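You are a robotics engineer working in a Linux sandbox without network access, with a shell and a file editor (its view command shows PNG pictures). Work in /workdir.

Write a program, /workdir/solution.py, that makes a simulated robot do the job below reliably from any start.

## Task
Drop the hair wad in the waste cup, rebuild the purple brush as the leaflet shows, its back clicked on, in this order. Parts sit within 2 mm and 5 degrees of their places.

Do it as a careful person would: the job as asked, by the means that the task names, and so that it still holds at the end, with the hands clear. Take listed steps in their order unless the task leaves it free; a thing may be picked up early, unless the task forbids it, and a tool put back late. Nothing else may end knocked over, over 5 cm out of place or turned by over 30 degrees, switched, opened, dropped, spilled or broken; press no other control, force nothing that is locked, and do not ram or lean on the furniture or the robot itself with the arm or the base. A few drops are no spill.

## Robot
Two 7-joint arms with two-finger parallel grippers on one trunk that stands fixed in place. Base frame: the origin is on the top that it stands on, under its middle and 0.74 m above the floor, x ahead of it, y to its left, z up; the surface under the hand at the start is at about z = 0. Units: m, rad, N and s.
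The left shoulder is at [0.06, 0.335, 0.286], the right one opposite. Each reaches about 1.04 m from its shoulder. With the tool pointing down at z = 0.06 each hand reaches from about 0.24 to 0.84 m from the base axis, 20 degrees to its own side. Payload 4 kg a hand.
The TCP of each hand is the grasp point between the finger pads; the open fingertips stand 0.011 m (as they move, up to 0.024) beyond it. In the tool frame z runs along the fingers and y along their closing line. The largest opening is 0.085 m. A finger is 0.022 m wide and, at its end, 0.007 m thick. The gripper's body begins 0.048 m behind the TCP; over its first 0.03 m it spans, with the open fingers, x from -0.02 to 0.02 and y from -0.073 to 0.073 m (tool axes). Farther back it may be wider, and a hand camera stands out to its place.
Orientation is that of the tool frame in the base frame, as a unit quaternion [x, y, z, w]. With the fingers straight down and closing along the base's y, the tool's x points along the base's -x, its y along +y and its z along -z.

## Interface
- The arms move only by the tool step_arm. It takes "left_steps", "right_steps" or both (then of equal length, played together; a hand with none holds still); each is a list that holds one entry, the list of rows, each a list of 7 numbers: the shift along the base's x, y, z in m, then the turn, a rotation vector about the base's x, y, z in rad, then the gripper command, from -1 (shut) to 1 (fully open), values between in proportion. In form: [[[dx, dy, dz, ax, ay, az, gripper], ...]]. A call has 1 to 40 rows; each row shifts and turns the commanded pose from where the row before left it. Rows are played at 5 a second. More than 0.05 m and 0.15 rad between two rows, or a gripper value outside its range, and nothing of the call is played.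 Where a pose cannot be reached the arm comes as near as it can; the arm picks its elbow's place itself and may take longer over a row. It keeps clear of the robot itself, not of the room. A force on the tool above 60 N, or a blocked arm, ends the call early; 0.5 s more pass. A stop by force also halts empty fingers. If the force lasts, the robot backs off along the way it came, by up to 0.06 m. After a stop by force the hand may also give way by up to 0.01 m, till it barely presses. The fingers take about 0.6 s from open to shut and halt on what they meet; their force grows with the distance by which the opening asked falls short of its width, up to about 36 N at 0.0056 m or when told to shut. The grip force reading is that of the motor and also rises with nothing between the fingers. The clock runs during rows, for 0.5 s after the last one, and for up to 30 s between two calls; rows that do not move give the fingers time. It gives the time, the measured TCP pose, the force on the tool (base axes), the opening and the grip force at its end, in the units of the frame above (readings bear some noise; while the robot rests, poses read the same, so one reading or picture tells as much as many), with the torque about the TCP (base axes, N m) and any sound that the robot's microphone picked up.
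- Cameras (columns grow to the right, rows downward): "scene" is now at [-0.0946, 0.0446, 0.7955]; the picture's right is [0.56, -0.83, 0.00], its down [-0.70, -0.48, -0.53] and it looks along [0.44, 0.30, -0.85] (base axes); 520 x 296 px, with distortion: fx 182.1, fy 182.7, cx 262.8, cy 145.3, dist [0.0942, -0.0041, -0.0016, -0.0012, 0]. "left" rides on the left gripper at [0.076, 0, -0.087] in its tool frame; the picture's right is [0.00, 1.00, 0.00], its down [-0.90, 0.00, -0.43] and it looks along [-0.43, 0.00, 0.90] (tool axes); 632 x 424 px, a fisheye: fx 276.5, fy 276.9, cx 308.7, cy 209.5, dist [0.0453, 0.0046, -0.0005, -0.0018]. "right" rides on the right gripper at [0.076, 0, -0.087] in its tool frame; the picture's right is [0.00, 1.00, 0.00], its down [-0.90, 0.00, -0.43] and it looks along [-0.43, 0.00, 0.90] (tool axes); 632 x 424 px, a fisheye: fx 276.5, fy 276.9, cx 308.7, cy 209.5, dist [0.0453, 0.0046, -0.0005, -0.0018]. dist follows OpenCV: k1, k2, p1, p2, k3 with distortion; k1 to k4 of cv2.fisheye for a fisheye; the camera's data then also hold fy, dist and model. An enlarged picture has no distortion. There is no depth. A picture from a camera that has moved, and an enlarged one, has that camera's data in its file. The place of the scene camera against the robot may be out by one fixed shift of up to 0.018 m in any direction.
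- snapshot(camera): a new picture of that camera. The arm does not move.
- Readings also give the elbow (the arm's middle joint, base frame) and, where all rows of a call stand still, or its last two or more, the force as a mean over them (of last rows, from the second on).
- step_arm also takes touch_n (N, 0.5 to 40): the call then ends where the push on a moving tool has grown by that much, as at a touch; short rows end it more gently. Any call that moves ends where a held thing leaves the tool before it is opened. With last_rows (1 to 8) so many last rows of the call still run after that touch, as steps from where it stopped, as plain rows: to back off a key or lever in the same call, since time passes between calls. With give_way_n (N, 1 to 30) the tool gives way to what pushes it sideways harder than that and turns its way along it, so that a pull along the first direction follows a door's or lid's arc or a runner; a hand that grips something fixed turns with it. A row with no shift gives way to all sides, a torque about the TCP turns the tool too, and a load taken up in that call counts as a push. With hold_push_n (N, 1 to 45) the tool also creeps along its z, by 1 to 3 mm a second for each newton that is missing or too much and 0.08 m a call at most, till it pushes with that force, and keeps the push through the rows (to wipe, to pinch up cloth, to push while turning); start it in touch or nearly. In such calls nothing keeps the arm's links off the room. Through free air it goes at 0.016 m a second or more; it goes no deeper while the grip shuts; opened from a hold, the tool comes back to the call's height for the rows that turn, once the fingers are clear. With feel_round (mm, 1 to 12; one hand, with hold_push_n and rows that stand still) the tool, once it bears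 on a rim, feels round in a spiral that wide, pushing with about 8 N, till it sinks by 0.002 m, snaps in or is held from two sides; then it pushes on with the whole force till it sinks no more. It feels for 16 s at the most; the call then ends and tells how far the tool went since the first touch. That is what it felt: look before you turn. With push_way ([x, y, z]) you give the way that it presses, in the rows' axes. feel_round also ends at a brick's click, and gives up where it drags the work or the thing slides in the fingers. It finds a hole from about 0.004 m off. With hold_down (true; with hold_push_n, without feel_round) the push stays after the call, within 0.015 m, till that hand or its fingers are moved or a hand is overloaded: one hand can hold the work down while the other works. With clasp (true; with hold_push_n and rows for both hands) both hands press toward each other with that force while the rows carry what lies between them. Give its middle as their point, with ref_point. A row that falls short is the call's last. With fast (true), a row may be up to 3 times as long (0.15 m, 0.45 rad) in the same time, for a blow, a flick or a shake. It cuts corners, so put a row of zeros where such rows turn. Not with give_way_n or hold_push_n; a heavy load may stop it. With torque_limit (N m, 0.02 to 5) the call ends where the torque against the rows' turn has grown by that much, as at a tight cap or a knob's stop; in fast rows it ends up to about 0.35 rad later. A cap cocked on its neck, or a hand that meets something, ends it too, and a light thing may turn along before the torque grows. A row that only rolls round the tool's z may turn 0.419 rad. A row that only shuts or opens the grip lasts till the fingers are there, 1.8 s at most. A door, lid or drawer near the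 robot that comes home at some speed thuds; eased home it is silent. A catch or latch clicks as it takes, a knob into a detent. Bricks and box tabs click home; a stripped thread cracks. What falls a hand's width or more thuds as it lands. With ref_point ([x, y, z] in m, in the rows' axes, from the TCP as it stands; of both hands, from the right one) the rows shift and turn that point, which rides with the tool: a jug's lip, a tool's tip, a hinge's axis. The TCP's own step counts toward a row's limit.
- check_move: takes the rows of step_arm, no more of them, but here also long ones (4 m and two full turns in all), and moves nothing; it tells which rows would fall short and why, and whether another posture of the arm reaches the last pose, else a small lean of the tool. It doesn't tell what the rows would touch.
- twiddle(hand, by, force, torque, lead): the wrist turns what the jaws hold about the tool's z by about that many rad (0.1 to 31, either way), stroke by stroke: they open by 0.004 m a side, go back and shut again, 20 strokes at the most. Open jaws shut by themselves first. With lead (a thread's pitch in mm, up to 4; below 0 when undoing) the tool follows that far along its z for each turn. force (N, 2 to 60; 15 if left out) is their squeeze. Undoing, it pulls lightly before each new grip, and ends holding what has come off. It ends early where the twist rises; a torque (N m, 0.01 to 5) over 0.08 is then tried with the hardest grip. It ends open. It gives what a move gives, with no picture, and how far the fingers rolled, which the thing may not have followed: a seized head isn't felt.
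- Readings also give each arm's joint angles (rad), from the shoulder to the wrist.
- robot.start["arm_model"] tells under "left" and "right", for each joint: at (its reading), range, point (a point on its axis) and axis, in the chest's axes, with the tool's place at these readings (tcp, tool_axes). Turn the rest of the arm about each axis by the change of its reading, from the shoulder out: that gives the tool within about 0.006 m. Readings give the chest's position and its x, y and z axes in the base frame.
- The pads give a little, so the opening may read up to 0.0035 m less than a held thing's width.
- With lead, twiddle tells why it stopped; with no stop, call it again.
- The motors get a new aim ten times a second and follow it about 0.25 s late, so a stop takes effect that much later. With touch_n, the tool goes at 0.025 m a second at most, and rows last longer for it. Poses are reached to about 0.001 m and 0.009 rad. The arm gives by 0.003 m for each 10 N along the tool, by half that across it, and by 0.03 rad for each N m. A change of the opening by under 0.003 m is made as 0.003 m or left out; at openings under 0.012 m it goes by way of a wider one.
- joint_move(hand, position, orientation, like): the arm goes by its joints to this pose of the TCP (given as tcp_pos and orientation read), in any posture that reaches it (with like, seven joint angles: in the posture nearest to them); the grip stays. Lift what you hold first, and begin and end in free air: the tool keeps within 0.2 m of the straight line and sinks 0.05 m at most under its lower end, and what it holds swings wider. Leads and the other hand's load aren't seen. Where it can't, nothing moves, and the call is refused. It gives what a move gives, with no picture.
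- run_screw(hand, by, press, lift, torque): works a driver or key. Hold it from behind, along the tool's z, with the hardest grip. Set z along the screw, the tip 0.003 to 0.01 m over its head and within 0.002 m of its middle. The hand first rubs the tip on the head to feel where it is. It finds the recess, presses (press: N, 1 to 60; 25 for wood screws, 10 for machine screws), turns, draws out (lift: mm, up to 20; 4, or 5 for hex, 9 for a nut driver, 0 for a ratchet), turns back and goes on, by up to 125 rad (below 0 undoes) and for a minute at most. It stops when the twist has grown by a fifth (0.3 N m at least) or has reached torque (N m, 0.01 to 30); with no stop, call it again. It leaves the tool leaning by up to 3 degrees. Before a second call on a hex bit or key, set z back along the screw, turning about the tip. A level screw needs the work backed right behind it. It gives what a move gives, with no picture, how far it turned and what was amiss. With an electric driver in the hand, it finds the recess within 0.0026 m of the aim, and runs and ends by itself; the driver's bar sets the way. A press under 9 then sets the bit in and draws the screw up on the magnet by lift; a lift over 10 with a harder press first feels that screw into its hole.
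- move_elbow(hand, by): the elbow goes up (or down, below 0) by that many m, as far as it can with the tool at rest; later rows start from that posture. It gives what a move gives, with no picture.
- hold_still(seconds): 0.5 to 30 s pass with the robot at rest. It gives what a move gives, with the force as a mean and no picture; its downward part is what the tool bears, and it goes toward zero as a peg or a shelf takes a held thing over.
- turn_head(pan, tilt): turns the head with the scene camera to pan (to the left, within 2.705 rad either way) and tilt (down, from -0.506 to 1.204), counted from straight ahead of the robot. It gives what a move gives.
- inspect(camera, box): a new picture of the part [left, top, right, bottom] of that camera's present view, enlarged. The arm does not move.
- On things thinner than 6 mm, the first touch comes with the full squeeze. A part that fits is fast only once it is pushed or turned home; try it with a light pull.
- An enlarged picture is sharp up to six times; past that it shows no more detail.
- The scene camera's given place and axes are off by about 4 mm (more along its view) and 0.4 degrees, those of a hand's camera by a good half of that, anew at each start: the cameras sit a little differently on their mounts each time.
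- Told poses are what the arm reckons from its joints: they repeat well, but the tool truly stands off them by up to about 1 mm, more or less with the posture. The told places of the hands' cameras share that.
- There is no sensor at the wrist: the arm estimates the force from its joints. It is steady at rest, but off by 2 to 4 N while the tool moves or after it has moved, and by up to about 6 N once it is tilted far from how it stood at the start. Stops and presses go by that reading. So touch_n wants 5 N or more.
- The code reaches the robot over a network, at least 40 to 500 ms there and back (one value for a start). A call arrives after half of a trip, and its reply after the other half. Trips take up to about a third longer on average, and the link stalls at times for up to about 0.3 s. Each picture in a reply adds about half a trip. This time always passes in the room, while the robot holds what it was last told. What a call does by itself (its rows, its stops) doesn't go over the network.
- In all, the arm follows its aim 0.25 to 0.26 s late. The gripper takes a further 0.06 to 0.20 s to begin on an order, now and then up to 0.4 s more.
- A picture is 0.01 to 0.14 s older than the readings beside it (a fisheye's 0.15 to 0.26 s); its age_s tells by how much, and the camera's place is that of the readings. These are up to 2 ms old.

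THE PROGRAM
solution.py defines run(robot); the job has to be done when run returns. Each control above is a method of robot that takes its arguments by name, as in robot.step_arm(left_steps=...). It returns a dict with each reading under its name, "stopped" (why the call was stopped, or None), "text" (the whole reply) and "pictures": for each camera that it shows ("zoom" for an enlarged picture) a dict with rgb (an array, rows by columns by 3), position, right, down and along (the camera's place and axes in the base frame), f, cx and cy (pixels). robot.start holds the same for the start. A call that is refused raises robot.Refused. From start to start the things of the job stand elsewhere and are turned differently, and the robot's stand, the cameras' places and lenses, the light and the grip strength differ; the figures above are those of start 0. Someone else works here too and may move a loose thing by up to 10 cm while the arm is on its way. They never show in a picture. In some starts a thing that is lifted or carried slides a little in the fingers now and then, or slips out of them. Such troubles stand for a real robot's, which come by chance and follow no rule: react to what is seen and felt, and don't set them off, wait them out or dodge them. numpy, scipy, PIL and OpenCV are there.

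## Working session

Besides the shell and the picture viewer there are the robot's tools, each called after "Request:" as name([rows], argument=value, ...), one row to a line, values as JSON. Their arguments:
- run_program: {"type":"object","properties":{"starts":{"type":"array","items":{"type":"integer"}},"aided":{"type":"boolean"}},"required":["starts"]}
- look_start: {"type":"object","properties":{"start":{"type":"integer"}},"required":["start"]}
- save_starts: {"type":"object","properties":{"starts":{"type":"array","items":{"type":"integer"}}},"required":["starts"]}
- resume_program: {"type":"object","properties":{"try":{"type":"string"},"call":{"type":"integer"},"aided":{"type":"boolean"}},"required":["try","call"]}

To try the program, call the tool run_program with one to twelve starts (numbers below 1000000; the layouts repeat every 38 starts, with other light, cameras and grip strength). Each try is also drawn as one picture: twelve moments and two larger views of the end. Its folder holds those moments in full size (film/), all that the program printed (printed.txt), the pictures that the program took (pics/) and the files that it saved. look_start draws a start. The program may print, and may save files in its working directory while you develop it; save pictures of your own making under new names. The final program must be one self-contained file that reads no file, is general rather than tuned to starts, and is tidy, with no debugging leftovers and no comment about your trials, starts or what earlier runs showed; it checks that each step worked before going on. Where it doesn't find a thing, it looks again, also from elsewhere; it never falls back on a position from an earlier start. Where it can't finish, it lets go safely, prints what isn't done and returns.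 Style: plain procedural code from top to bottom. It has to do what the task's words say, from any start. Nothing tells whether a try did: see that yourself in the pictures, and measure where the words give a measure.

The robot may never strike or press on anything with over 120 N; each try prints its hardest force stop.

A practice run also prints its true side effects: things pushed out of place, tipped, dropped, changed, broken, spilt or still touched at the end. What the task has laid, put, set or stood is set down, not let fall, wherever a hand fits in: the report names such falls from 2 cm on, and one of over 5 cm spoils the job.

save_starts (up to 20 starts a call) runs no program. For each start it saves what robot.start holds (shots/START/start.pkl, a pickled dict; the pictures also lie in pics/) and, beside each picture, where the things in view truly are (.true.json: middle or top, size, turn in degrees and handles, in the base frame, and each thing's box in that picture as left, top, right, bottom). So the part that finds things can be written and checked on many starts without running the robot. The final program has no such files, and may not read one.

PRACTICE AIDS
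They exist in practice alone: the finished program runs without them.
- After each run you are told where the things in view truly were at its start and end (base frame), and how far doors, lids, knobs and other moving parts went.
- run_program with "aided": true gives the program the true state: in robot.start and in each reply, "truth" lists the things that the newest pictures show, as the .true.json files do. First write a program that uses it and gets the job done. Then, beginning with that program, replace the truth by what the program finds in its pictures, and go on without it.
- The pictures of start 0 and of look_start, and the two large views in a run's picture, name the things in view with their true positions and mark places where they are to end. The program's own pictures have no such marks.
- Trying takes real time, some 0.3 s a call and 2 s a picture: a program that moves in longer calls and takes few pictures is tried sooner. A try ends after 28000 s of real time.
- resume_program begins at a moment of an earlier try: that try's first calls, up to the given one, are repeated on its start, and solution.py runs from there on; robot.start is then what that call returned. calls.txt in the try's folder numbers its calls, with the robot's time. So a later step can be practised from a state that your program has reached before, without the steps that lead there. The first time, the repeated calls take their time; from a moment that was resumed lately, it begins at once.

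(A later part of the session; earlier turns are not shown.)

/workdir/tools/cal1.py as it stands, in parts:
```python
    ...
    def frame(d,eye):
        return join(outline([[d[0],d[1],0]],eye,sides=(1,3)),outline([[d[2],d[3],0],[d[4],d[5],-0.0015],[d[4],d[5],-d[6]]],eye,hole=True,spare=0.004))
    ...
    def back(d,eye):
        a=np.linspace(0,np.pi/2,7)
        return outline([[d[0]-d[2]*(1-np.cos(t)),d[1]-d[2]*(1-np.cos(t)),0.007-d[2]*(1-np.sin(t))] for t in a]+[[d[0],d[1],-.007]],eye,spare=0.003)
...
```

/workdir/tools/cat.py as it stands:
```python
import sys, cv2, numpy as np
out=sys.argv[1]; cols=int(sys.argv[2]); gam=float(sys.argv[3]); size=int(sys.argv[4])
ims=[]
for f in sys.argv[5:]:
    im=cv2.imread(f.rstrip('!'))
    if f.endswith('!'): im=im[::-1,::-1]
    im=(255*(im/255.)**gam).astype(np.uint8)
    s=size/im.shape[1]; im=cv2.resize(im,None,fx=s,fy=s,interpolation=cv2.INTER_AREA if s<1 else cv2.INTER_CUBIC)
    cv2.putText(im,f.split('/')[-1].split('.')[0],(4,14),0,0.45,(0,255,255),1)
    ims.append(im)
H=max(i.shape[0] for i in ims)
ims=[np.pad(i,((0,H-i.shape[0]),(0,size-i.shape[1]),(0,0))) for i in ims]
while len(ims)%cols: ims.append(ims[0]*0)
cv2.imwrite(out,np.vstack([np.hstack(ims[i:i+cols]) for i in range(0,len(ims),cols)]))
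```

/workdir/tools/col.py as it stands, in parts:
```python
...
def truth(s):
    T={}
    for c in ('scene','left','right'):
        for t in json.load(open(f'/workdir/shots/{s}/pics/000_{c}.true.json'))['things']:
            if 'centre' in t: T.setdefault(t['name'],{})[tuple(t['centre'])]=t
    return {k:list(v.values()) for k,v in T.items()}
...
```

```bash
cd /workdir; cat tools/e4.py; cat tools/e7.py
```

```text
def tip(p,R,w=0.0):
    return np.array(p,float)-R[:,2]*(0.024 if w<0.02 else 0.0195)
def fine(robot,h,p,R,tol=0.0003):
    for i in range(6):
        q,Q=tcp(h)
        if np.linalg.norm((q-p)[:2])<tol*1.5 and np.linalg.norm(turn_between(Q,R))<0.006: break
        go(robot,h,(p,R),quiet=True)
    q,Q=tcp(h); print('fine',i,np.round((q-p)*1000,1),np.round(turn_between(R,Q)*1000))
def tell(robot,*names):
    note(robot.snapshot(camera='scene'))
    for n in names:
        for t in truth(n): print('   T',t['name'],t.get('centre'),t.get('yaw'),t.get('tilt'),t.get('foot_top_z'))
def run(robot):
    note(robot.start)
    home(robot,'left',[0.36,0.55,0.22],aim(-150,0))
    R=aim(-180,0)
    go(robot,'left',([0.373,0.615,0.13],R),rest=2); zoomat(robot,'left',[0.373,0.615,0.05],130,'wad0')
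    go(robot,'left',([0.373,0.615,0.067],R),touch_n=8)
    grip(robot,'left',0.0)
    zoomat(robot,'left',[0.373,0.615,0.05],130,'wad1')
    for z in (0.072,0.08,0.1,0.13):
        go(robot,'left',([0.373,0.615,z],R),step=0.005)
    tell(robot,'wad','hairbrush')
    zoomat(robot,'left',[0.373,0.615,0.11],160,'wad2')
    go(robot,'left',([0.33,0.723,0.13],R),([0.33,0.723,0.085],R),step=0.02)
    grip(robot,'left',0.06)
    go(robot,'left',([0.33,0.723,0.17],R),rest=2)
    zoomat(robot,'left',[0.33,0.723,0.03],130,'wad3')
    tell(robot,'wad','cup')
    home(robot,'right',[0.3,0.1,0.22],aim(-105,0))
    R=aim(-15,0); C=np.array([0.198,0.259,0.020])
    grip(robot,'right',0.07)
    go(robot,'right',(tip(C+[0,0,.06],R,1),R)); fine(robot,'right',tip(C+[0,0,.02],R,1),R)
    go(robot,'right',(tip(C+[0,0,.001],R,1),R),touch_n=8)
    grip(robot,'right',0.0)
    go(robot,'right',(tip(C+[0,0,.04],R,1),R),rest=2)
    zoomat(robot,'right',C+[0,0,.04],160,'cr')
    tell(robot,'cushion')
    R=aim(-90,0); S=np.array([0.42,0.0,0.008])
    go(robot,'right',(tip([0.22,0.15,0.09],R,1),R),(tip(S+[0,0,.07],R,1),R),(tip(S+[0,0,.006],R,1),R))
    go(robot,'right',(tip(S+[0,0,-.004],R,1),R),step=0.002,touch_n=6)
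    grip(robot,'right',0.07)
    go(robot,'right',(tip(S+[0,0,.1],R,1),R),([0.35,-0.25,0.25],R))
    tell(robot,'cushion')
    S=np.array(truth('cushion')[0]['centre'])
    R=aim(-90,12)
    grip(robot,'left',0.07)
    go(robot,'left',(tip(S+[0,0,.1],R,1),R),rest=2)
    zoomat(robot,'left',S,130,'cl0')
    go(robot,'left',(tip(S+[0,0,.02],R,1),R));fine(robot,'left',tip(S+[0,0,.015],R,1),R)
    go(robot,'left',(tip(S+[0,0,.0032],R,1),R),touch_n=8)
    grip(robot,'left',0.0)
    F=np.array([0.2455,0.4697,0.040])
    go(robot,'left',(tip(S+[0,0,.08],R,1),R),(tip(F+[0,0,.05],R,1),R),(tip(F+[0,0,.016],R,1),R)); fine(robot,'left',tip(F+[0,0,.014],R,1),R)
    zoomat(robot,'left',F+[0,0,.01],160,'cl1')
    tell(robot,'cushion')
    go(robot,'left',(tip(F+[0,0,-.002],R,1),R),step=0.002,touch_n=8)
    print(NOW['text'][:100])
    tell(robot,'cushion')
    grip(robot,'left',0.065)
    go(robot,'left',(tip(F+[0,0,.04],R,1),R),rest=2)
    zoomat(robot,'left',F,130,'cl2')
    tell(robot,'cushion','handle')
    for k in range(3):
        P=np.array([0.352,0.505-0.042*k,0.0375]); R=aim(-180,12)
        grip(robot,'left',0.02)
        go(robot,'left',(tcp('left')[0]*[1,1,0]+[0,0,.11],tcp('left')[1]),(tip(P+[0,0,.03],R),R),rest=2)
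        zoomat(robot,'left',P,110,'r%da'%k)
        fine(robot,'left',tip(P+[0,0,.008],R),R)
        go(robot,'left',(tip(P,R),R),step=0.004)
        grip(robot,'left',0.0)
        go(robot,'left',(tip(P+[0,0,.055],R),R),step=0.01,rest=1)
        zoomat(robot,'left',P+[0.01,0,.045],110,'r%db'%k)
        R=aim(-90,12); Q=F+[-0.0189+0.0042*k,0,0.008+0.0255]
        go(robot,'left',(tip(Q+[0,0,.02],R),R)); fine(robot,'left',tip(Q+[0,0,.002],R),R)
        zoomat(robot,'left',Q+[0,0.02,-0.015],110,'r%dc'%k)
        go(robot,'left',(tip(Q+[0,0,-.0215],R),R),step=0.003,touch_n=6)
        zoomat(robot,'left',Q+[0,0.02,-0.02],110,'r%dd'%k)
        grip(robot,'left',0.012)
        go(robot,'left',(tip(Q+[0,0,.01],R),R),step=0.01,rest=1)
        zoomat(robot,'left',F,130,'r%de'%k)
        for t in truth('pin row'):
            if t['centre'][0]<0.3: print('   T',t)
def tell(robot,*names):
    note(robot.snapshot(camera='left'))
    print('   T',' | '.join(str((t['name'],t.get('centre'),t.get('yaw'),t.get('tilt'))) for n in names for t in truth(n)),NOW['left_force'],NOW['right_force'])
def run(robot):
    note(robot.start); GRIP['left']=-1
    R=aim(-360,25); N=np.array([0.41,-0.05,0.003])
    go(robot,'right',([0.3,-0.2,0.2],R))
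    grip(robot,'right',0.05)
    go(robot,'right',(N-R[:,2]*0.08,R),rest=2)
    snap(robot,'right','neck')
    go(robot,'right',(N-R[:,2]*0.024+[0,0,.005],R),step=0.005,touch_n=8)
    grip(robot,'right',0.0)
    tell(robot,'wad','hairbrush')
    p,Q=tcp('left')
    for z in (1,2,3,4,6,8,12,20):
        go(robot,'left',(p+[0,0,z/1000],Q),step=0.004)
        tell(robot,'wad','hairbrush')
    grip(robot,'right',0.05)
    go(robot,'right',(N-R[:,2]*0.1,R),([0.3,-0.2,0.2],R))
    go(robot,'left',([0.5,-0.05,0.12],Q),([0.373,0.3,0.12],Q),([0.373,0.6,0.13],Q),([0.33,0.723,0.13],Q),rest=2)
    snap(robot,'left','held')
    go(robot,'left',([0.33,0.723,0.09],Q),step=0.01,touch_n=6)
    tell(robot,'wad','cup')
    grip(robot,'left',0.065)
    go(robot,'left',([0.33,0.723,0.16],Q),rest=2)
    snap(robot,'left','incup')
    tell(robot,'wad','cup')
    go(robot,'left',([0.373,0.3,0.16],Q),([0.43,-0.05,0.14],Q),rest=2)
    snap(robot,'left','bare')
    tell(robot,'hairbrush')
```

View /workdir/start0/pics/000_scene.png

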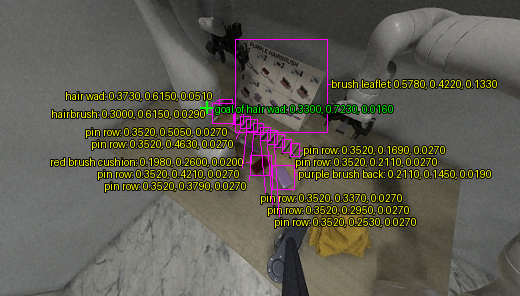

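View /workdir/start0/pics/000_left.png

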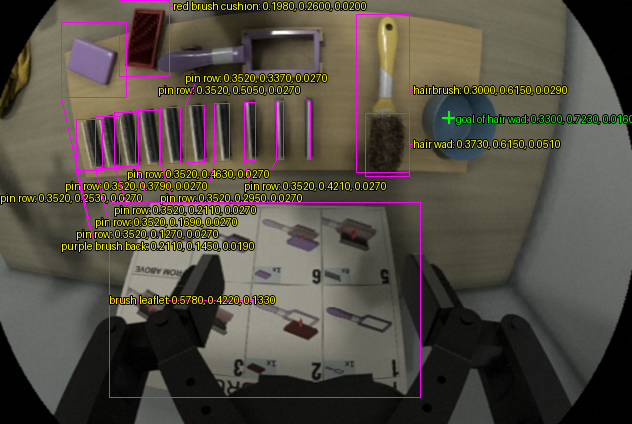

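```bash
cd /workdir; ls runs/007_start0 runs/006_start0 runs/010_start0; python3 tools/cat.py view/a.png 4 0.6 400 runs/007_start0/{r1a,r1b,r1c,r1d,r1e,cl0,cl1,cl2}.png; cat runs/007_start0/printed.txt | cut -c1-220 | tail -60
```

```text
runs/006_start0:
b0.pkl
b0.png
b1.pkl
b1.png
b2.pkl
b2.png
c0.pkl
c0.png
c1.pkl
c1.png
c2.pkl
c2.png
c3.pkl
c3.png
c4.pkl
c4.png
calls.txt
f0.pkl
f0.png
f1.pkl
f1.png
f2.pkl
f2.png
f3.pkl
f3.png
f4.pkl
f4.png
f5.pkl
f5.png
film
film.png
hand.pkl
hand.png
pics
printed.txt
solution.py

runs/007_start0:
calls.txt
cl0.pkl
cl0.png
cl1.pkl
cl1.png
cl2.pkl
cl2.png
cr.pkl
cr.png
film
film.png
pics
printed.txt
r0a.pkl
r0a.png
r0b.pkl
r0b.png
r0c.pkl
r0c.png
r0d.pkl
r0d.png
r0e.pkl
r0e.png
r1a.pkl
r1a.png
r1b.pkl
r1b.png
r1c.pkl
r1c.png
r1d.pkl
r1d.png
r1e.pkl
r1e.png
r2a.pkl
r2a.png
r2b.pkl
r2b.png
r2c.pkl
r2c.png
r2d.pkl
r2d.png
r2e.pkl
r2e.png
solution.py
wad0.pkl
wad0.png
wad1.pkl
wad1.png
wad2.pkl
wad2.png
wad3.pkl
wad3.png

runs/010_start0:
bare.pkl
bare.png
calls.txt
film
film.png
held.pkl
held.png
incup.pkl
incup.png
neck.pkl
neck.png
pics
printed.txt
solution.py
go right [ 0.35 -0.25  0.25] err mm [ 0.4  1.  -0.1] mrad [-3.  3.  3.] F [-0.5, 0.5, -1.5] w 0.0708 0.0 q [0.333, 0.058, 0.066, 1.998, 0.0, 1.091, 1.307]  t 63.6
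   T red brush cushion [0.42, 0.001, 0.008] 90.0 0 [0.0, 0.016]
grip left 0.07 0.0708 0.1 F [-0.3, -1.2, -0.9] [0.3302, 0.723, 0.1706]
go left [0.42   0.0051 0.1271] err mm [-0.2 -0.6 -0.3] mrad [-0. -6. -5.] F [-0.6, 0.2, -2.5] w 0.0708 0.0 q [0.55, 0.546, -0.112, 1.791, -0.169, 0.688, -2.082]  t 70.0
go left [0.42   0.0051 0.0471] err mm [ 0.1  0.3 -0.1] mrad [1. 7. 2.] F [0.8, 0.4, 1.7] w 0.0708 0.1 q [0.539, 0.7, -0.12, 1.845, -0.201, 0.49, -2.03]  t 71.6
fine 5 [-0.2 -0.6  0. ] [-0. -2.  5.]
go left [0.42   0.0051 0.0303] err mm [0.1 0.8 0.3] mrad [-3.  6.  5.] F [1.0, -0.2, 0.2] w 0.0708 0.1 q [0.531, 0.733, -0.129, 1.859, -0.211, 0.44, -2.011]  t 78.3
grip left 0.0 0.0449 32.7 F [-0.4, 0.1, 0.4] [0.4204, 0.006, 0.0309]
go left [0.2455 0.4738 0.0751] err mm [-0.3  0.3  0.3] mrad [10.  1. -2.] F [1.0, -0.4, 2.0] w 0.0449 33.1 q [-0.881, 0.407, -0.052, 2.374, -0.225, 0.524, -0.534]  t 84.3
fine 5 [ 0.3 -0.1  0.3] [ 3.  3. -2.]
   T red brush cushion [0.246, 0.467, 0.05] 89.0 1 [0.042, 0.059]
go left [0.2455 0.4738 0.0571] err mm [ 0.2  0.5 10.9] mrad [-13.  -4.   0.] F [0.7, -0.3, 0.7] w 0.0449 33.3 q [-0.911, 0.44, -0.066, 2.368, -0.246, 0.511, -0.496] stopped in row 5 (left hand): the force on the tool cha
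clock: 91.5
left_tcp_pos: [0.2457, 0.4743, 0.068]
left_orientation: [0.703, 0.703, -0.077, 0.08]
lef
   T red brush cushion [0.246, 0.467, 0.045] 89.0 2 [0.035, 0.055]
grip left 0.065 0.0648 0.0 F [0.8, 0.5, -0.8] [0.2465, 0.4736, 0.0681]
go left [0.2455 0.4738 0.0991] err mm [-0.4 -0.1  0.8] mrad [-0. -3.  2.] F [2.4, -0.9, -0.7] w 0.0648 0.1 q [-0.881, 0.332, -0.038, 2.344, -0.218, 0.632, -0.541]  t 94.3
   T red brush cushion [0.245, 0.468, 0.044] 90.0 5 [0.032, 0.055]
   T purple brush handle [0.245, 0.405, 0.043] -90.0 0 [0.034, 0.052]
grip left 0.02 0.0197 0.0 F [2.3, -0.7, -0.7] [0.245, 0.4737, 0.0996]
go left [0.357 0.505 0.091] err mm [-0.2 -0.5 -0.9] mrad [ 2. -1.  4.] F [-1.2, -0.4, 0.6] w 0.0197 0.1 q [-0.667, 0.565, -0.297, 1.963, 0.318, 0.857, 0.159]  t 100.5
fine 4 [ 0.1  0.2 -0.2] [-4. -1. -4.]
go left [0.357 0.505 0.061] err mm [-0.4 -0.6  0.3] mrad [3. 1. 6.] F [-0.5, -1.2, -0.2] w 0.0197 0.1 q [-0.641, 0.625, -0.267, 1.986, 0.347, 0.777, 0.124]  t 105.8
grip left 0.0 0.0036 31.9 F [-0.3, -1.1, -0.2] [0.3564, 0.5044, 0.0611]
go left [0.357 0.505 0.116] err mm [0.4 0.  0. ] mrad [ 4.  1. -2.] F [0.6, 1.4, -0.3] w 0.0036 31.8 q [-0.67, 0.513, -0.305, 1.937, 0.29, 0.93, 0.19]  t 109.2
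go left [0.2266 0.4747 0.117 ] err mm [ 0.2 -0.2  0.7] mrad [ 1. -5. -2.] F [1.7, 1.3, -0.2] w 0.0036 31.7 q [-0.932, 0.262, -0.033, 2.354, -0.192, 0.696, -0.511]  t 113.2
fine 0 [ 0.2 -0.2 18.7] [ 1. -5. -2.]
go left [0.2266 0.4747 0.0755] err mm [ 0.6  0.2 19.9] mrad [ 1. -4.  2.] F [-0.4, 0.4, 2.9] w 0.0036 31.3 q [-0.932, 0.33, -0.037, 2.382, -0.213, 0.602, -0.489] stopped in row 10 (left hand): the force on the tool chang
grip left 0.012 0.012 0.0 F [-0.1, 0.2, 1.7] [0.2271, 0.4749, 0.0955]
go left [0.2266 0.4747 0.107 ] err mm [ 0.1 -0.5 -0.6] mrad [3. 9. 1.] F [0.4, 0.6, -2.3] w 0.012 0.0 q [-0.911, 0.297, -0.024, 2.365, -0.19, 0.654, -0.524]  t 119.1
   T {'name': 'pin row', 'centre': [0.227, 0.47, 0.051], 'size': [0.082, 0.004, 0.031], 'yaw': 91.0, 'tilt': 15, 'foot_top_z': [0.026, 0.076]}
grip left 0.02 0.0199 0.2 F [0.3, 0.5, -2.4] [0.2266, 0.4741, 0.1063]
go left [0.357 0.463 0.091] err mm [-0.4  0.  -0.5] mrad [-4. -5.  0.] F [-0.4, -0.4, -1.7] w 0.0199 0.0 q [-0.597, 0.541, -0.325, 2.019, 0.302, 0.829, 0.068]  t 124.8
fine 2 [0.2 0.1 0.2] [4. 1. 2.]
go left [0.357 0.463 0.061] err mm [ 0.   0.1 -0.5] mrad [-3. -3. -6.] F [0.8, -0.9, -0.9] w 0.0199 0.0 q [-0.569, 0.606, -0.293, 2.042, 0.339, 0.744, 0.037]  t 128.4
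grip left 0.0 0.0036 32.2 F [0.8, -0.5, -0.7] [0.3573, 0.463, 0.0608]
go left [0.357 0.463 0.116] err mm [-0.6  0.1  0.1] mrad [-2. -5.  4.] F [0.4, -1.9, -1.1] w 0.0036 31.7 q [-0.606, 0.485, -0.335, 1.995, 0.271, 0.902, 0.098]  t 131.8
go left [0.2308 0.4747 0.117 ] err mm [-0.6 -0.4  0.7] mrad [-2.  7. -5.] F [1.7, -0.7, -0.7] w 0.0036 31.2 q [-0.878, 0.269, 0.012, 2.342, -0.201, 0.709, -0.513]  t 135.8
fine 5 [ 0.6 -0.2  0.6] [-9. -1. -6.]
go left [0.2308 0.4747 0.0755] err mm [-0.4 -0.6 18.9] mrad [-3.  0.  1.] F [-0.3, -0.9, 0.3] w 0.0036 32.0 q [-0.916, 0.339, -0.031, 2.375, -0.216, 0.606, -0.496] stopped in row 4 (left hand): the force on the tool chan
grip left 0.012 0.012 0.1 F [-0.7, 0.1, 0.8] [0.2305, 0.4742, 0.0945]
go left [0.2308 0.4747 0.107 ] err mm [ 0.6  0.2 -0.3] mrad [-2. -1.  0.] F [1.2, 0.7, -2.6] w 0.012 0.0 q [-0.909, 0.302, -0.024, 2.358, -0.206, 0.656, -0.51]  t 146.8
   T {'name': 'pin row', 'centre': [0.225, 0.472, 0.047], 'size': [0.082, 0.004, 0.031], 'yaw': 91.0, 'tilt': 19, 'foot_top_z': [0.019, 0.075]}
   T {'name': 'pin row', 'centre': [0.23, 0.471, 0.032], 'size': [0.082, 0.004, 0.031], 'yaw': 90.0, 'tilt': 0, 'foot_top_z': [0.017, 0.048]}
grip left 0.02 0.0199 0.1 F [0.7, 0.8, -1.5] [0.2311, 0.4747, 0.1075]
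go left [0.357 0.421 0.091] err mm [ 0.3  0.2 -1.6] mrad [ 6.  1. -1.] F [0.9, 1.3, -0.9] w 0.0199 0.0 q [-0.494, 0.527, -0.335, 2.058, 0.29, 0.81, -0.04]  t 152.5
fine 3 [ 0.1 -0.4  0. ] [ 0. -1. -0.]
go left [0.357 0.421 0.061] err mm [-0.1  0.1  0.6] mrad [-2. -1.  0.] F [0.7, 1.1, 0.8] w 0.0199 0.0 q [-0.475, 0.59, -0.307, 2.08, 0.319, 0.726, -0.063]  t 157.1
grip left 0.0 0.0036 31.9 F [0.6, 1.2, 1.2] [0.357, 0.4212, 0.0618]
go left [0.357 0.421 0.116] err mm [-0.1  0.7 -0.8] mrad [ 0. -1. -0.] F [0.9, -0.6, -0.4] w 0.0036 32.0 q [-0.515, 0.471, -0.351, 2.03, 0.251, 0.887, 0.003]  t 160.3
go left [0.235  0.4747 0.117 ] err mm [-0.4  0.  -0.1] mrad [-0.  2. -5.] F [2.3, -1.4, -1.4] w 0.0036 31.5 q [-0.866, 0.274, 0.016, 2.339, -0.211, 0.705, -0.513]  t 164.3
fine 0 [-0.4  0.  17.9] [-0.  2. -5.]
go left [0.235  0.4747 0.0755] err mm [ 0.4  0.5 16.4] mrad [-3. -0. -1.] F [-0.4, 0.1, -0.3] w 0.0036 31.8 q [-0.902, 0.351, -0.028, 2.367, -0.222, 0.597, -0.499] stopped in row 10 (left hand): the force on the tool cha
grip left 0.012 0.012 0.2 F [0.4, -0.3, 1.4] [0.2354, 0.4752, 0.0919]
go left [0.235  0.4747 0.107 ] err mm [-0.7 -0.5  0.3] mrad [-0. -0. -1.] F [-0.2, -1.9, -0.8] w 0.012 0.0 q [-0.895, 0.302, -0.019, 2.353, -0.209, 0.661, -0.515]  t 170.3
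   T {'name': 'pin row', 'centre': [0.225, 0.472, 0.047], 'size': [0.082, 0.004, 0.031], 'yaw': 91.0, 'tilt': 19, 'foot_top_z': [0.019, 0.075]}
   T {'name': 'pin row', 'centre': [0.23, 0.471, 0.032], 'size': [0.082, 0.004, 0.031], 'yaw': 90.0, 'tilt': 0, 'foot_top_z': [0.017, 0.048]}
   T {'name': 'pin row', 'centre': [0.234, 0.47, 0.032], 'size': [0.082, 0.004, 0.031], 'yaw': 90.0, 'tilt': 0, 'foot_top_z': [0.017, 0.048]}
```

View /workdir/view/a.png

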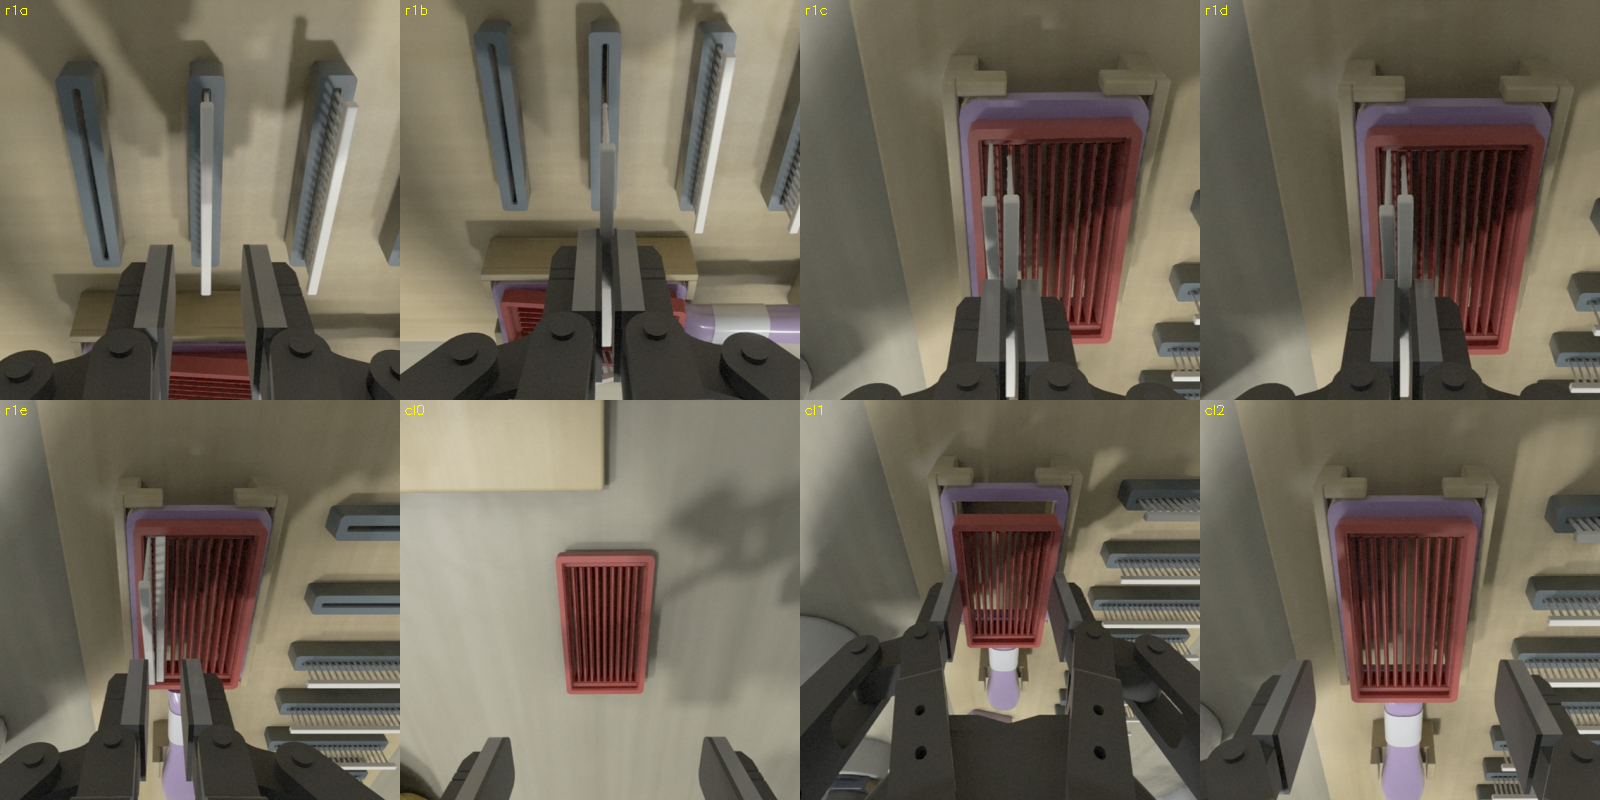

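```bash
cd /workdir; ls runs/007_start0/pics | head -12; f=$(ls runs/007_start0/pics/*zoom*.json | grep -v true | head -1); cat $f | tr -d ' \n' | cut -c1-900; echo; head -5 runs/007_start0/calls.txt | cut -c1-200; python3 - <<'E'
import sys; sys.path.insert(0,'tools')
from col import truth
import numpy as np
for s in range(38):
    T=truth(s)
    r=np.array(T['pin row'][0]['centre'])
    h=T.get('purple brush handle',[{}])[0]
    def f(n):
        t=T.get(n,[None])[0]
        return '-' if t is None else '%.3f %.3f %.3f y%d t%s'%(*t['centre'],t.get('yaw',0),t.get('tilt',''))
    print(s,r[:2],'| cu',f('red brush cushion'),'| bk',f('purple brush back'),'| br',f('hairbrush'),'| cup',f('waste cup')[:11])
print(T.keys())
E
```

```text
000_left.json
000_left.png
000_right.json
000_right.png
000_scene.json
000_scene.png
004_zoom.json
004_zoom.png
008_zoom.json
008_zoom.png
014_scene.json
014_scene.png
{"position":[0.4483,0.6145,0.2178],"right":[-0.0018,-1.0,0.0007],"down":[-0.9046,0.0019,0.4263],"along":[-0.4263,0.0003,-0.9046],"f":581.4,"cx":317.8,"cy":333.9,"age_s":0.201}

1 8.3 s joint_move
2 10.2 s step_arm
3 10.4 s inspect
4 14.0 s step_arm
5 16.0 s step_arm
0 [0.352 0.505] | cu 0.198 0.260 0.020 y165 t0 | bk 0.211 0.145 0.019 y-118 t0 | br 0.300 0.615 0.029 y0 t0 | cup -
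1 [0.402 0.455] | cu 0.243 0.199 0.020 y-89 t0 | bk 0.251 0.055 0.019 y-120 t0 | br 0.340 0.543 0.029 y0 t0 | cup -
2 [0.402 0.555] | cu 0.389 0.090 0.014 y91 t10 | bk 0.275 0.144 0.019 y-92 t0 | br - | cup -
3 [0.402 0.555] | cu 0.242 0.293 0.020 y136 t0 | bk 0.203 0.145 0.015 y0 t8 | br 0.350 0.665 0.029 y0 t0 | cup -
4 [0.352 0.505] | cu 0.178 0.258 0.020 y28 t16 | bk 0.153 0.129 0.015 y159 t8 | br - | cup 0.330 0.723
5 [0.352 0.505] | cu 0.196 0.231 0.020 y163 t0 | bk 0.236 0.068 0.018 y160 t14 | br - | cup -
6 [0.352 0.505] | cu 0.194 0.246 0.020 y159 t0 | bk 0.207 0.086 0.016 y173 t12 | br - | cup -
7 [0.352 0.505] | cu 0.189 0.249 0.020 y-128 t0 | bk 0.202 0.057 0.015 y-79 t8 | br 0.300 0.615 0.029 y0 t0 | cup 0.330 0.723
8 [0.352 0.505] | cu 0.221 0.234 0.020 y67 t0 | bk 0.192 0.109 0.019 y-167 t0 | br 0.300 0.615 0.029 y0 t0 | cup -
9 [0.352 0.505] | cu 0.200 0.241 0.020 y-171 t0 | bk 0.180 0.103 0.017 y71 t11 | br - | cup -
10 [0.402 0.505] | cu 0.224 0.217 0.018 y100 t23 | bk 0.255 0.100 0.019 y140 t0 | br - | cup -
11 [0.402 0.455] | cu 0.244 0.198 0.020 y66 t0 | bk 0.285 0.058 0.019 y-103 t0 | br 0.379 0.543 0.029 y-2 t0 | cup -
12 [0.352 0.505] | cu 0.249 0.259 0.020 y79 t0 | bk 0.207 0.100 0.019 y-51 t0 | br - | cup -
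13 [0.352 0.505] | cu 0.245 0.225 0.020 y0 t0 | bk 0.148 0.173 0.013 y93 t12 | br 0.300 0.615 0.029 y0 t0 | cup -
14 [0.352 0.505] | cu 0.172 0.245 0.018 y6 t15 | bk 0.191 0.114 0.019 y-172 t0 | br - | cup -
15 [0.352 0.505] | cu 0.154 0.252 0.014 y110 t10 | bk 0.241 0.106 0.019 y-121 t0 | br 0.300 0.615 0.029 y0 t0 | cup -
16 [0.352 0.505] | cu 0.309 0.076 0.020 y-14 t0 | bk 0.184 0.074 0.015 y-118 t8 | br - | cup -
17 [0.352 0.505] | cu 0.156 0.194 0.015 y132 t10 | bk 0.183 0.053 0.014 y49 t8 | br 0.300 0.615 0.029 y0 t0 | cup -
18 [0.402 0.555] | cu 0.353 0.080 0.010 y-86 t3 | bk 0.290 0.221 0.019 y-136 t0 | br - | cup -
19 [0.352 0.505] | cu 0.262 0.026 0.010 y-107 t4 | bk 0.241 0.166 0.019 y60 t0 | br 0.300 0.615 0.029 y0 t0 | cup 0.330 0.723
20 [0.352 0.505] | cu 0.245 0.249 0.020 y-4 t0 | bk 0.214 0.098 0.019 y96 t0 | br - | cup -
21 [0.402 0.555] | cu 0.269 0.309 0.020 y-28 t0 | bk 0.238 0.153 0.017 y89 t11 | br - | cup -
22 [0.402 0.455] | cu 0.302 0.148 0.020 y-103 t0 | bk 0.233 0.029 0.015 y-18 t11 | br 0.375 0.550 0.029 y11 t0 | cup -
23 [0.402 0.555] | cu 0.242 0.275 0.020 y-100 t0 | bk 0.297 0.111 0.017 y-150 t11 | br - | cup -
24 [0.352 0.505] | cu 0.163 0.233 0.017 y155 t12 | bk 0.241 0.095 0.019 y116 t0 | br 0.331 0.618 0.029 y0 t0 | cup -
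25 [0.352 0.505] | cu 0.164 0.223 0.017 y23 t13 | bk 0.202 0.126 0.019 y-175 t0 | br 0.363 0.576 0.029 y179 t0 | cup 0.330 0.723
26 [0.402 0.555] | cu 0.303 0.302 0.020 y71 t0 | bk 0.219 0.141 0.015 y-173 t8 | br 0.350 0.665 0.029 y0 t0 | cup -
27 [0.402 0.405] | cu 0.223 0.155 0.018 y160 t15 | bk 0.221 -0.027 0.013 y144 t12 | br 0.350 0.515 0.029 y0 t0 | cup 0.380 0.623
28 [0.402 0.555] | cu 0.246 0.275 0.020 y14 t0 | bk 0.207 0.153 0.015 y-21 t8 | br - | cup -
29 [0.352 0.505] | cu 0.194 0.238 0.020 y-63 t0 | bk 0.207 0.103 0.019 y-20 t0 | br 0.300 0.615 0.029 y0 t0 | cup 0.330 0.723
30 [0.402 0.555] | cu 0.305 0.248 0.020 y-116 t0 | bk 0.247 0.122 0.016 y-85 t9 | br - | cup -
31 [0.402 0.405] | cu 0.260 0.128 0.020 y161 t0 | bk 0.280 0.029 0.019 y-165 t0 | br 0.350 0.515 0.029 y0 t0 | cup -
32 [0.352 0.505] | cu 0.218 0.237 0.020 y144 t0 | bk 0.189 0.052 0.015 y93 t8 | br 0.300 0.615 0.029 y0 t0 | cup -
33 [0.352 0.505] | cu 0.162 0.227 0.016 y171 t13 | bk 0.172 0.117 0.016 y-52 t11 | br 0.300 0.615 0.029 y0 t0 | cup 0.330 0.723
34 [0.352 0.505] | cu 0.181 0.245 0.020 y-80 t0 | bk 0.218 0.121 0.019 y102 t0 | br - | cup -
35 [0.402 0.555] | cu 0.381 0.085 0.014 y71 t9 | bk 0.261 0.186 0.019 y167 t0 | br - | cup -
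36 [0.352 0.505] | cu 0.245 0.225 0.020 y0 t0 | bk 0.145 0.145 0.015 y-18 t8 | br - | cup -
37 [0.352 0.505] | cu 0.176 0.207 0.019 y178 t17 | bk 0.211 0.089 0.019 y-49 t0 | br - | cup 0.402 0.710
dict_keys(['hair wad', 'red brush cushion', 'pin row', 'purple brush back', 'brush leaflet', 'waste cup'])
```

```bash
cd /workdir; mkdir -p src; cat > src/a_base.py <<'E'
"""Drop the hair wad in the waste cup, then rebuild the purple brush: cushion, ten pin rows, back.

A pose is a pair (position, rotation matrix) in the base frame. A thing's own x runs along its
length and its z is up. Lengths are in m; angles are in degrees where they are written as numbers.
"""
import cv2
import numpy as np
from scipy.ndimage import gaussian_filter1d
from scipy.optimize import least_squares
from scipy.spatial.transform import Rotation

UP = np.array([0.0, 0.0, 1.0])
DOWN = np.diag([-1.0, 1.0, -1.0])
SHOULDER = {"left": np.array([0.06, 0.33, 0.286]), "right": np.array([0.06, -0.33, 0.286])}
WRIST = 0.3095                                  # from the wrist's centre to the TCP
NEAREST, FARTHEST = 0.252, 0.72                 # the wrist's reach from its shoulder
CAMERA = np.array([0.076, 0.0, -0.087])         # a hand camera's place in the tool frame

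NOW = {}                                        # the newest readings
OPENING = {"left": 0.085, "right": 0.085}       # the openings last asked for
MOUNT = {"left": np.zeros(6), "right": np.zeros(6)}     # each hand camera's shift and turn on its mount


class Unfinished(Exception):
    """A step that could not be done."""


# ---------------------------------------------------------------- poses

def turn(vector):
    return Rotation.from_rotvec(vector).as_matrix()


def turn_between(a, b):
    return Rotation.from_matrix(b @ a.T).as_rotvec()


def yawed(degrees):
    return turn(UP * np.radians(degrees))


def yaw_of(R):
    return np.degrees(np.arctan2(R[1, 0], R[0, 0]))


def tilt_of(R):
    return np.degrees(np.arccos(np.clip(R[2, 2], -1, 1)))


def leaning(degrees):
    """The tool over a thing, closing across it, with the camera and the wrist toward its +x."""
    return yawed(180) @ turn([0, -np.radians(degrees), 0]) @ DOWN


def at(pose, points):
    """Points of a pose's own frame in the base frame."""
    return np.asarray(points, float) @ pose[1].T + pose[0]


def within(pose, points):
    """Points of the base frame in a pose's own frame."""
    return (np.asarray(points, float) - pose[0]) @ pose[1]


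def shifted(pose, by):
    return pose[0] + by, pose[1]


def nudged(pose, change):
    """A pose shifted and turned in its own axes by six numbers."""
    return at(pose, change[:3]), pose[1] @ turn(change[3:])


# ---------------------------------------------------------------- arms

def tcp(hand):
    return np.array(NOW[hand + "_tcp_pos"], float), Rotation.from_quat(NOW[hand + "_orientation"]).as_matrix()


def wrist(hand, pose):
    return at(pose, [0, 0, -WRIST]) - SHOULDER[hand]


def reach(hand, pose):
    return np.linalg.norm(wrist(hand, pose))


def bearing(hand, pose):
    return np.arctan2(*wrist(hand, pose)[1::-1])


def roll_and_lean(hand, pose):
    """The tool's turn about the vertical, wound as the last joint's range allows, and its lean."""
    axis = np.cross(-UP, pose[1][:, 2])
    sine = np.linalg.norm(axis)
    lean = axis * np.arctan2(sine, -pose[1][2, 2]) / max(sine, 1e-9)
    roll = np.radians(yaw_of(turn(-lean) @ pose[1] @ DOWN)) - bearing(hand, pose)
    return roll % (2 * np.pi) - 2 * np.pi + bearing(hand, pose), lean


def reachable(hand, pose):
    unwound = np.degrees(bearing(hand, pose) - roll_and_lean(hand, pose)[0])
    return NEAREST < reach(hand, pose) < FARTHEST and 15 < unwound < 345


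def rows_between(hand, start, end, step):
    """Rows along a straight line, arched where the wrist would come too near its shoulder."""
    (roll0, lean0), (roll1, lean1) = roll_and_lean(hand, start), roll_and_lean(hand, end)
    nearest = min(NEAREST + 0.004, reach(hand, start), reach(hand, end))
    swing = abs(roll1 - roll0) + np.linalg.norm(lean1 - lean0)
    count = int(max(np.linalg.norm(end[0] - start[0]) / step, swing / 0.14)) + 1
    while True:
        poses = [start]
        for t in np.arange(1, count) / count:
            R = turn(lean0 + t * (lean1 - lean0)) @ turn(UP * (roll0 + t * (roll1 - roll0))) @ DOWN
            pose = start[0] + t * (end[0] - start[0]), R
            while reach(hand, pose) < nearest - 0.001:
                pose = shifted(pose, 0.002 * UP)
            poses.append(pose)
        poses.append(end)
        rows = [np.r_[b[0] - a[0], turn_between(a[1], b[1])] for a, b in zip(poses, poses[1:])]
        if all(np.linalg.norm(row[:3]) < 0.049 and np.linalg.norm(row[3:]) < 0.148 for row in rows):
            return rows
        count += 1


def play(robot, hand, rows, **options):
    """Play rows; tell whether all of them ran."""
    command = float(np.clip(2 * OPENING[hand] / 0.085 - 1, -1, 1))
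    rows = [[float(v) for v in row] + [command] for row in rows]
    for first in range(0, len(rows), 40):
        NOW.update(robot.step_arm(**{hand + "_steps": [rows[first:first + 40]]}, **options))
        if NOW["stopped"]:
            return False
    return True


def go(robot, hand, *poses, step=0.04, **options):
    rows = []
    for start, end in zip((tcp(hand),) + poses, poses):
        rows += rows_between(hand, start, end, step)
    return play(robot, hand, rows, **options)


def grip(robot, hand, opening):
    OPENING[hand] = opening
    play(robot, hand, [np.zeros(6)])
    return NOW[hand + "_gripper_width"]


def unfold(robot, hand, pose):
    """Go to a pose in the plain, elbow-up posture."""
    side = -1 if hand == "left" else 1
    spin = np.pi - bearing(hand, pose) + roll_and_lean(hand, pose)[0]
    posture = [side * bearing(hand, pose), 0.2, 0.0, 1.7, 0.0, 1.25, side * spin]
    NOW.update(robot.joint_move(hand=hand, position=pose[0].tolist(), like=[float(q) for q in posture],
                                orientation=Rotation.from_matrix(pose[1]).as_quat().tolist()))


E
cat > src/x_survey.py <<'E'
import json
def run(robot):
    NOW.update(robot.start)
    unfold(robot,'right',(np.array([0.35,-0.3,0.28]),yawed(0)@leaning(0)))
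    unfold(robot,'left',(np.array([0.305,0.47,0.30]),leaning(0)))
    T=[]
    r=robot.snapshot(camera='left'); T+=r['truth']
    go(robot,'left',(np.array([0.31,0.12,0.30]),leaning(0))); play(robot,'left',[np.zeros(6)])
    r=robot.snapshot(camera='left'); T+=r['truth']
    print(NOW['left_joint angles'],NOW['right_joint angles'],NOW['clock'])
    json.dump(T,open('truth.json','w'))
E
cat src/a_base.py src/x_survey.py > solution.py
```

```text
(no output)
```

Request:
run_program(starts=[1,21], aided=true)

```text
start 1: the program ran to its end; ended at 23 s after 6 calls; force stops 0; side effects: none; picture: runs/011_start1/film.png
truly, at the start (base frame, m): hair wad middle [0.413, 0.543, 0.051], turned 0.0 degrees; waste cup top [0.38, 0.673, 0.016], turned -90.0 degrees; red brush cushion middle [0.243, 0.199, 0.02], turned -89.0 degrees; pin row middle [0.402, 0.455, 0.027], turned 0.0 degrees; pin row middle [0.402, 0.413, 0.027], turned 0.0 degrees; pin row middle [0.402, 0.371, 0.027], turned 0.0 degrees; pin row middle [0.402, 0.329, 0.027], turned 0.0 degrees; pin row middle [0.402, 0.287, 0.027], turned 0.0 degrees; pin row middle [0.402, 0.245, 0.027], turned 0.0 degrees; pin row middle [0.402, 0.203, 0.027], turned 0.0 degrees; pin row middle [0.402, 0.161, 0.027], turned 0.0 degrees; pin row middle [0.402, 0.119, 0.027], turned 0.0 degrees; pin row middle [0.402, 0.077, 0.027], turned 0.0 degrees; purple brush back middle [0.251, 0.055, 0.019], turned -120.0 degrees; yellow t-shirt middle [0.203, -0.185, 0.035], its own corners (two of the hem, then the upper outer ends) [[0.123, -0.179, 0.002], [0.202, -0.159, 0.001], [0.221, -0.283, 0.001], [0.143, -0.112, 0.003]], the middle of its top edge [0.296, -0.237, 0.002], 18% lying open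; hairbrush middle [0.34, 0.543, 0.029], turned 0.0 degrees
truly, at the end (base frame, m): hair wad middle [0.413, 0.543, 0.051], turned 0.0 degrees; waste cup top [0.38, 0.673, 0.016], turned -90.0 degrees; red brush cushion middle [0.243, 0.199, 0.02], turned -89.0 degrees; pin row middle [0.402, 0.455, 0.027], turned 0.0 degrees; pin row middle [0.402, 0.413, 0.027], turned 0.0 degrees; pin row middle [0.402, 0.371, 0.027], turned 0.0 degrees; pin row middle [0.402, 0.329, 0.027], turned 0.0 degrees; pin row middle [0.402, 0.287, 0.027], turned 0.0 degrees; pin row middle [0.402, 0.245, 0.027], turned 0.0 degrees; pin row middle [0.402, 0.203, 0.027], turned 0.0 degrees; pin row middle [0.402, 0.161, 0.027], turned 0.0 degrees; pin row middle [0.402, 0.119, 0.027], turned 0.0 degrees; pin row middle [0.402, 0.077, 0.027], turned 0.0 degrees; purple brush back middle [0.251, 0.055, 0.019], turned -120.0 degrees; yellow t-shirt middle [0.203, -0.185, 0.035], its own corners (two of the hem, then the upper outer ends) [[0.123, -0.179, 0.002], [0.202, -0.159, 0.001], [0.221, -0.283, 0.001], [0.143, -0.112, 0.003]], the middle of its top edge [0.296, -0.237, 0.002], 18% lying open; purple brush handle middle [0.295, 0.355, 0.043], turned -90.0 degrees
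[0.009, 0.11, -0.752, 1.799, 0.075, 1.26, -0.782] [0.017, 0.003, -0.08, 1.95, 0.0, 1.19, -0.096] 22.8

start 21: the program ran to its end; ended at 19 s after 6 calls; force stops 0; side effects: none; picture: runs/011_start21/film.png
truly, at the start (base frame, m): hair wad middle [0.423, 0.665, 0.051], turned 0.0 degrees; waste cup top [0.38, 0.773, 0.016], turned -90.0 degrees; red brush cushion middle [0.269, 0.309, 0.02], turned -28.0 degrees; pin row middle [0.402, 0.555, 0.027], turned 0.0 degrees; pin row middle [0.402, 0.513, 0.027], turned 0.0 degrees; pin row middle [0.402, 0.471, 0.027], turned 0.0 degrees; pin row middle [0.402, 0.429, 0.027], turned 0.0 degrees; pin row middle [0.402, 0.387, 0.027], turned 0.0 degrees; pin row middle [0.402, 0.345, 0.027], turned 0.0 degrees; pin row middle [0.402, 0.303, 0.027], turned 0.0 degrees; pin row middle [0.402, 0.261, 0.027], turned 0.0 degrees; pin row middle [0.402, 0.219, 0.027], turned 0.0 degrees; pin row middle [0.402, 0.177, 0.027], turned 0.0 degrees; purple brush back middle [0.238, 0.153, 0.017], turned 89.0 degrees; purple brush handle middle [0.295, 0.455, 0.043], turned -90.0 degrees; yellow t-shirt middle [0.203, -0.085, 0.035], its own corners (two of the hem, then the upper outer ends) [[0.123, -0.079, 0.002], [0.202, -0.059, 0.001], [0.221, -0.183, 0.001], [0.143, -0.012, 0.003]], the middle of its top edge [0.296, -0.137, 0.002], 18% lying open
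truly, at the end (base frame, m): hair wad middle [0.423, 0.665, 0.051], turned 0.0 degrees; waste cup top [0.38, 0.773, 0.016], turned -90.0 degrees; red brush cushion middle [0.269, 0.309, 0.02], turned -28.0 degrees; pin row middle [0.402, 0.555, 0.027], turned 0.0 degrees; pin row middle [0.402, 0.513, 0.027], turned 0.0 degrees; pin row middle [0.402, 0.471, 0.027], turned 0.0 degrees; pin row middle [0.402, 0.429, 0.027], turned 0.0 degrees; pin row middle [0.402, 0.387, 0.027], turned 0.0 degrees; pin row middle [0.402, 0.345, 0.027], turned 0.0 degrees; pin row middle [0.402, 0.303, 0.027], turned 0.0 degrees; pin row middle [0.402, 0.261, 0.027], turned 0.0 degrees; pin row middle [0.402, 0.219, 0.027], turned 0.0 degrees; pin row middle [0.402, 0.177, 0.027], turned 0.0 degrees; purple brush back middle [0.238, 0.153, 0.017], turned 89.0 degrees; yellow t-shirt middle [0.203, -0.085, 0.035], its own corners (two of the hem, then the upper outer ends) [[0.123, -0.079, 0.002], [0.202, -0.059, 0.001], [0.221, -0.183, 0.001], [0.143, -0.012, 0.003]], the middle of its top edge [0.296, -0.137, 0.002], 18% lying open; purple brush handle middle [0.295, 0.455, 0.043], turned -90.0 degrees
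[-0.126, 0.131, -0.916, 1.796, 0.11, 1.265, -0.819] [0.096, -0.002, 0.0, 1.953, 0.0, 1.189, -0.098] 18.5
```

```bash
cd /workdir; ls runs/011_start1/pics; python3 tools/cat.py view/a.png 2 0.7 632 runs/011_start{1,21}/pics/00[1-9]_left.png
```

```text
000_left.json
000_left.png
000_right.json
000_right.png
000_scene.json
000_scene.png
005_left.json
005_left.png
009_left.json
009_left.png
```

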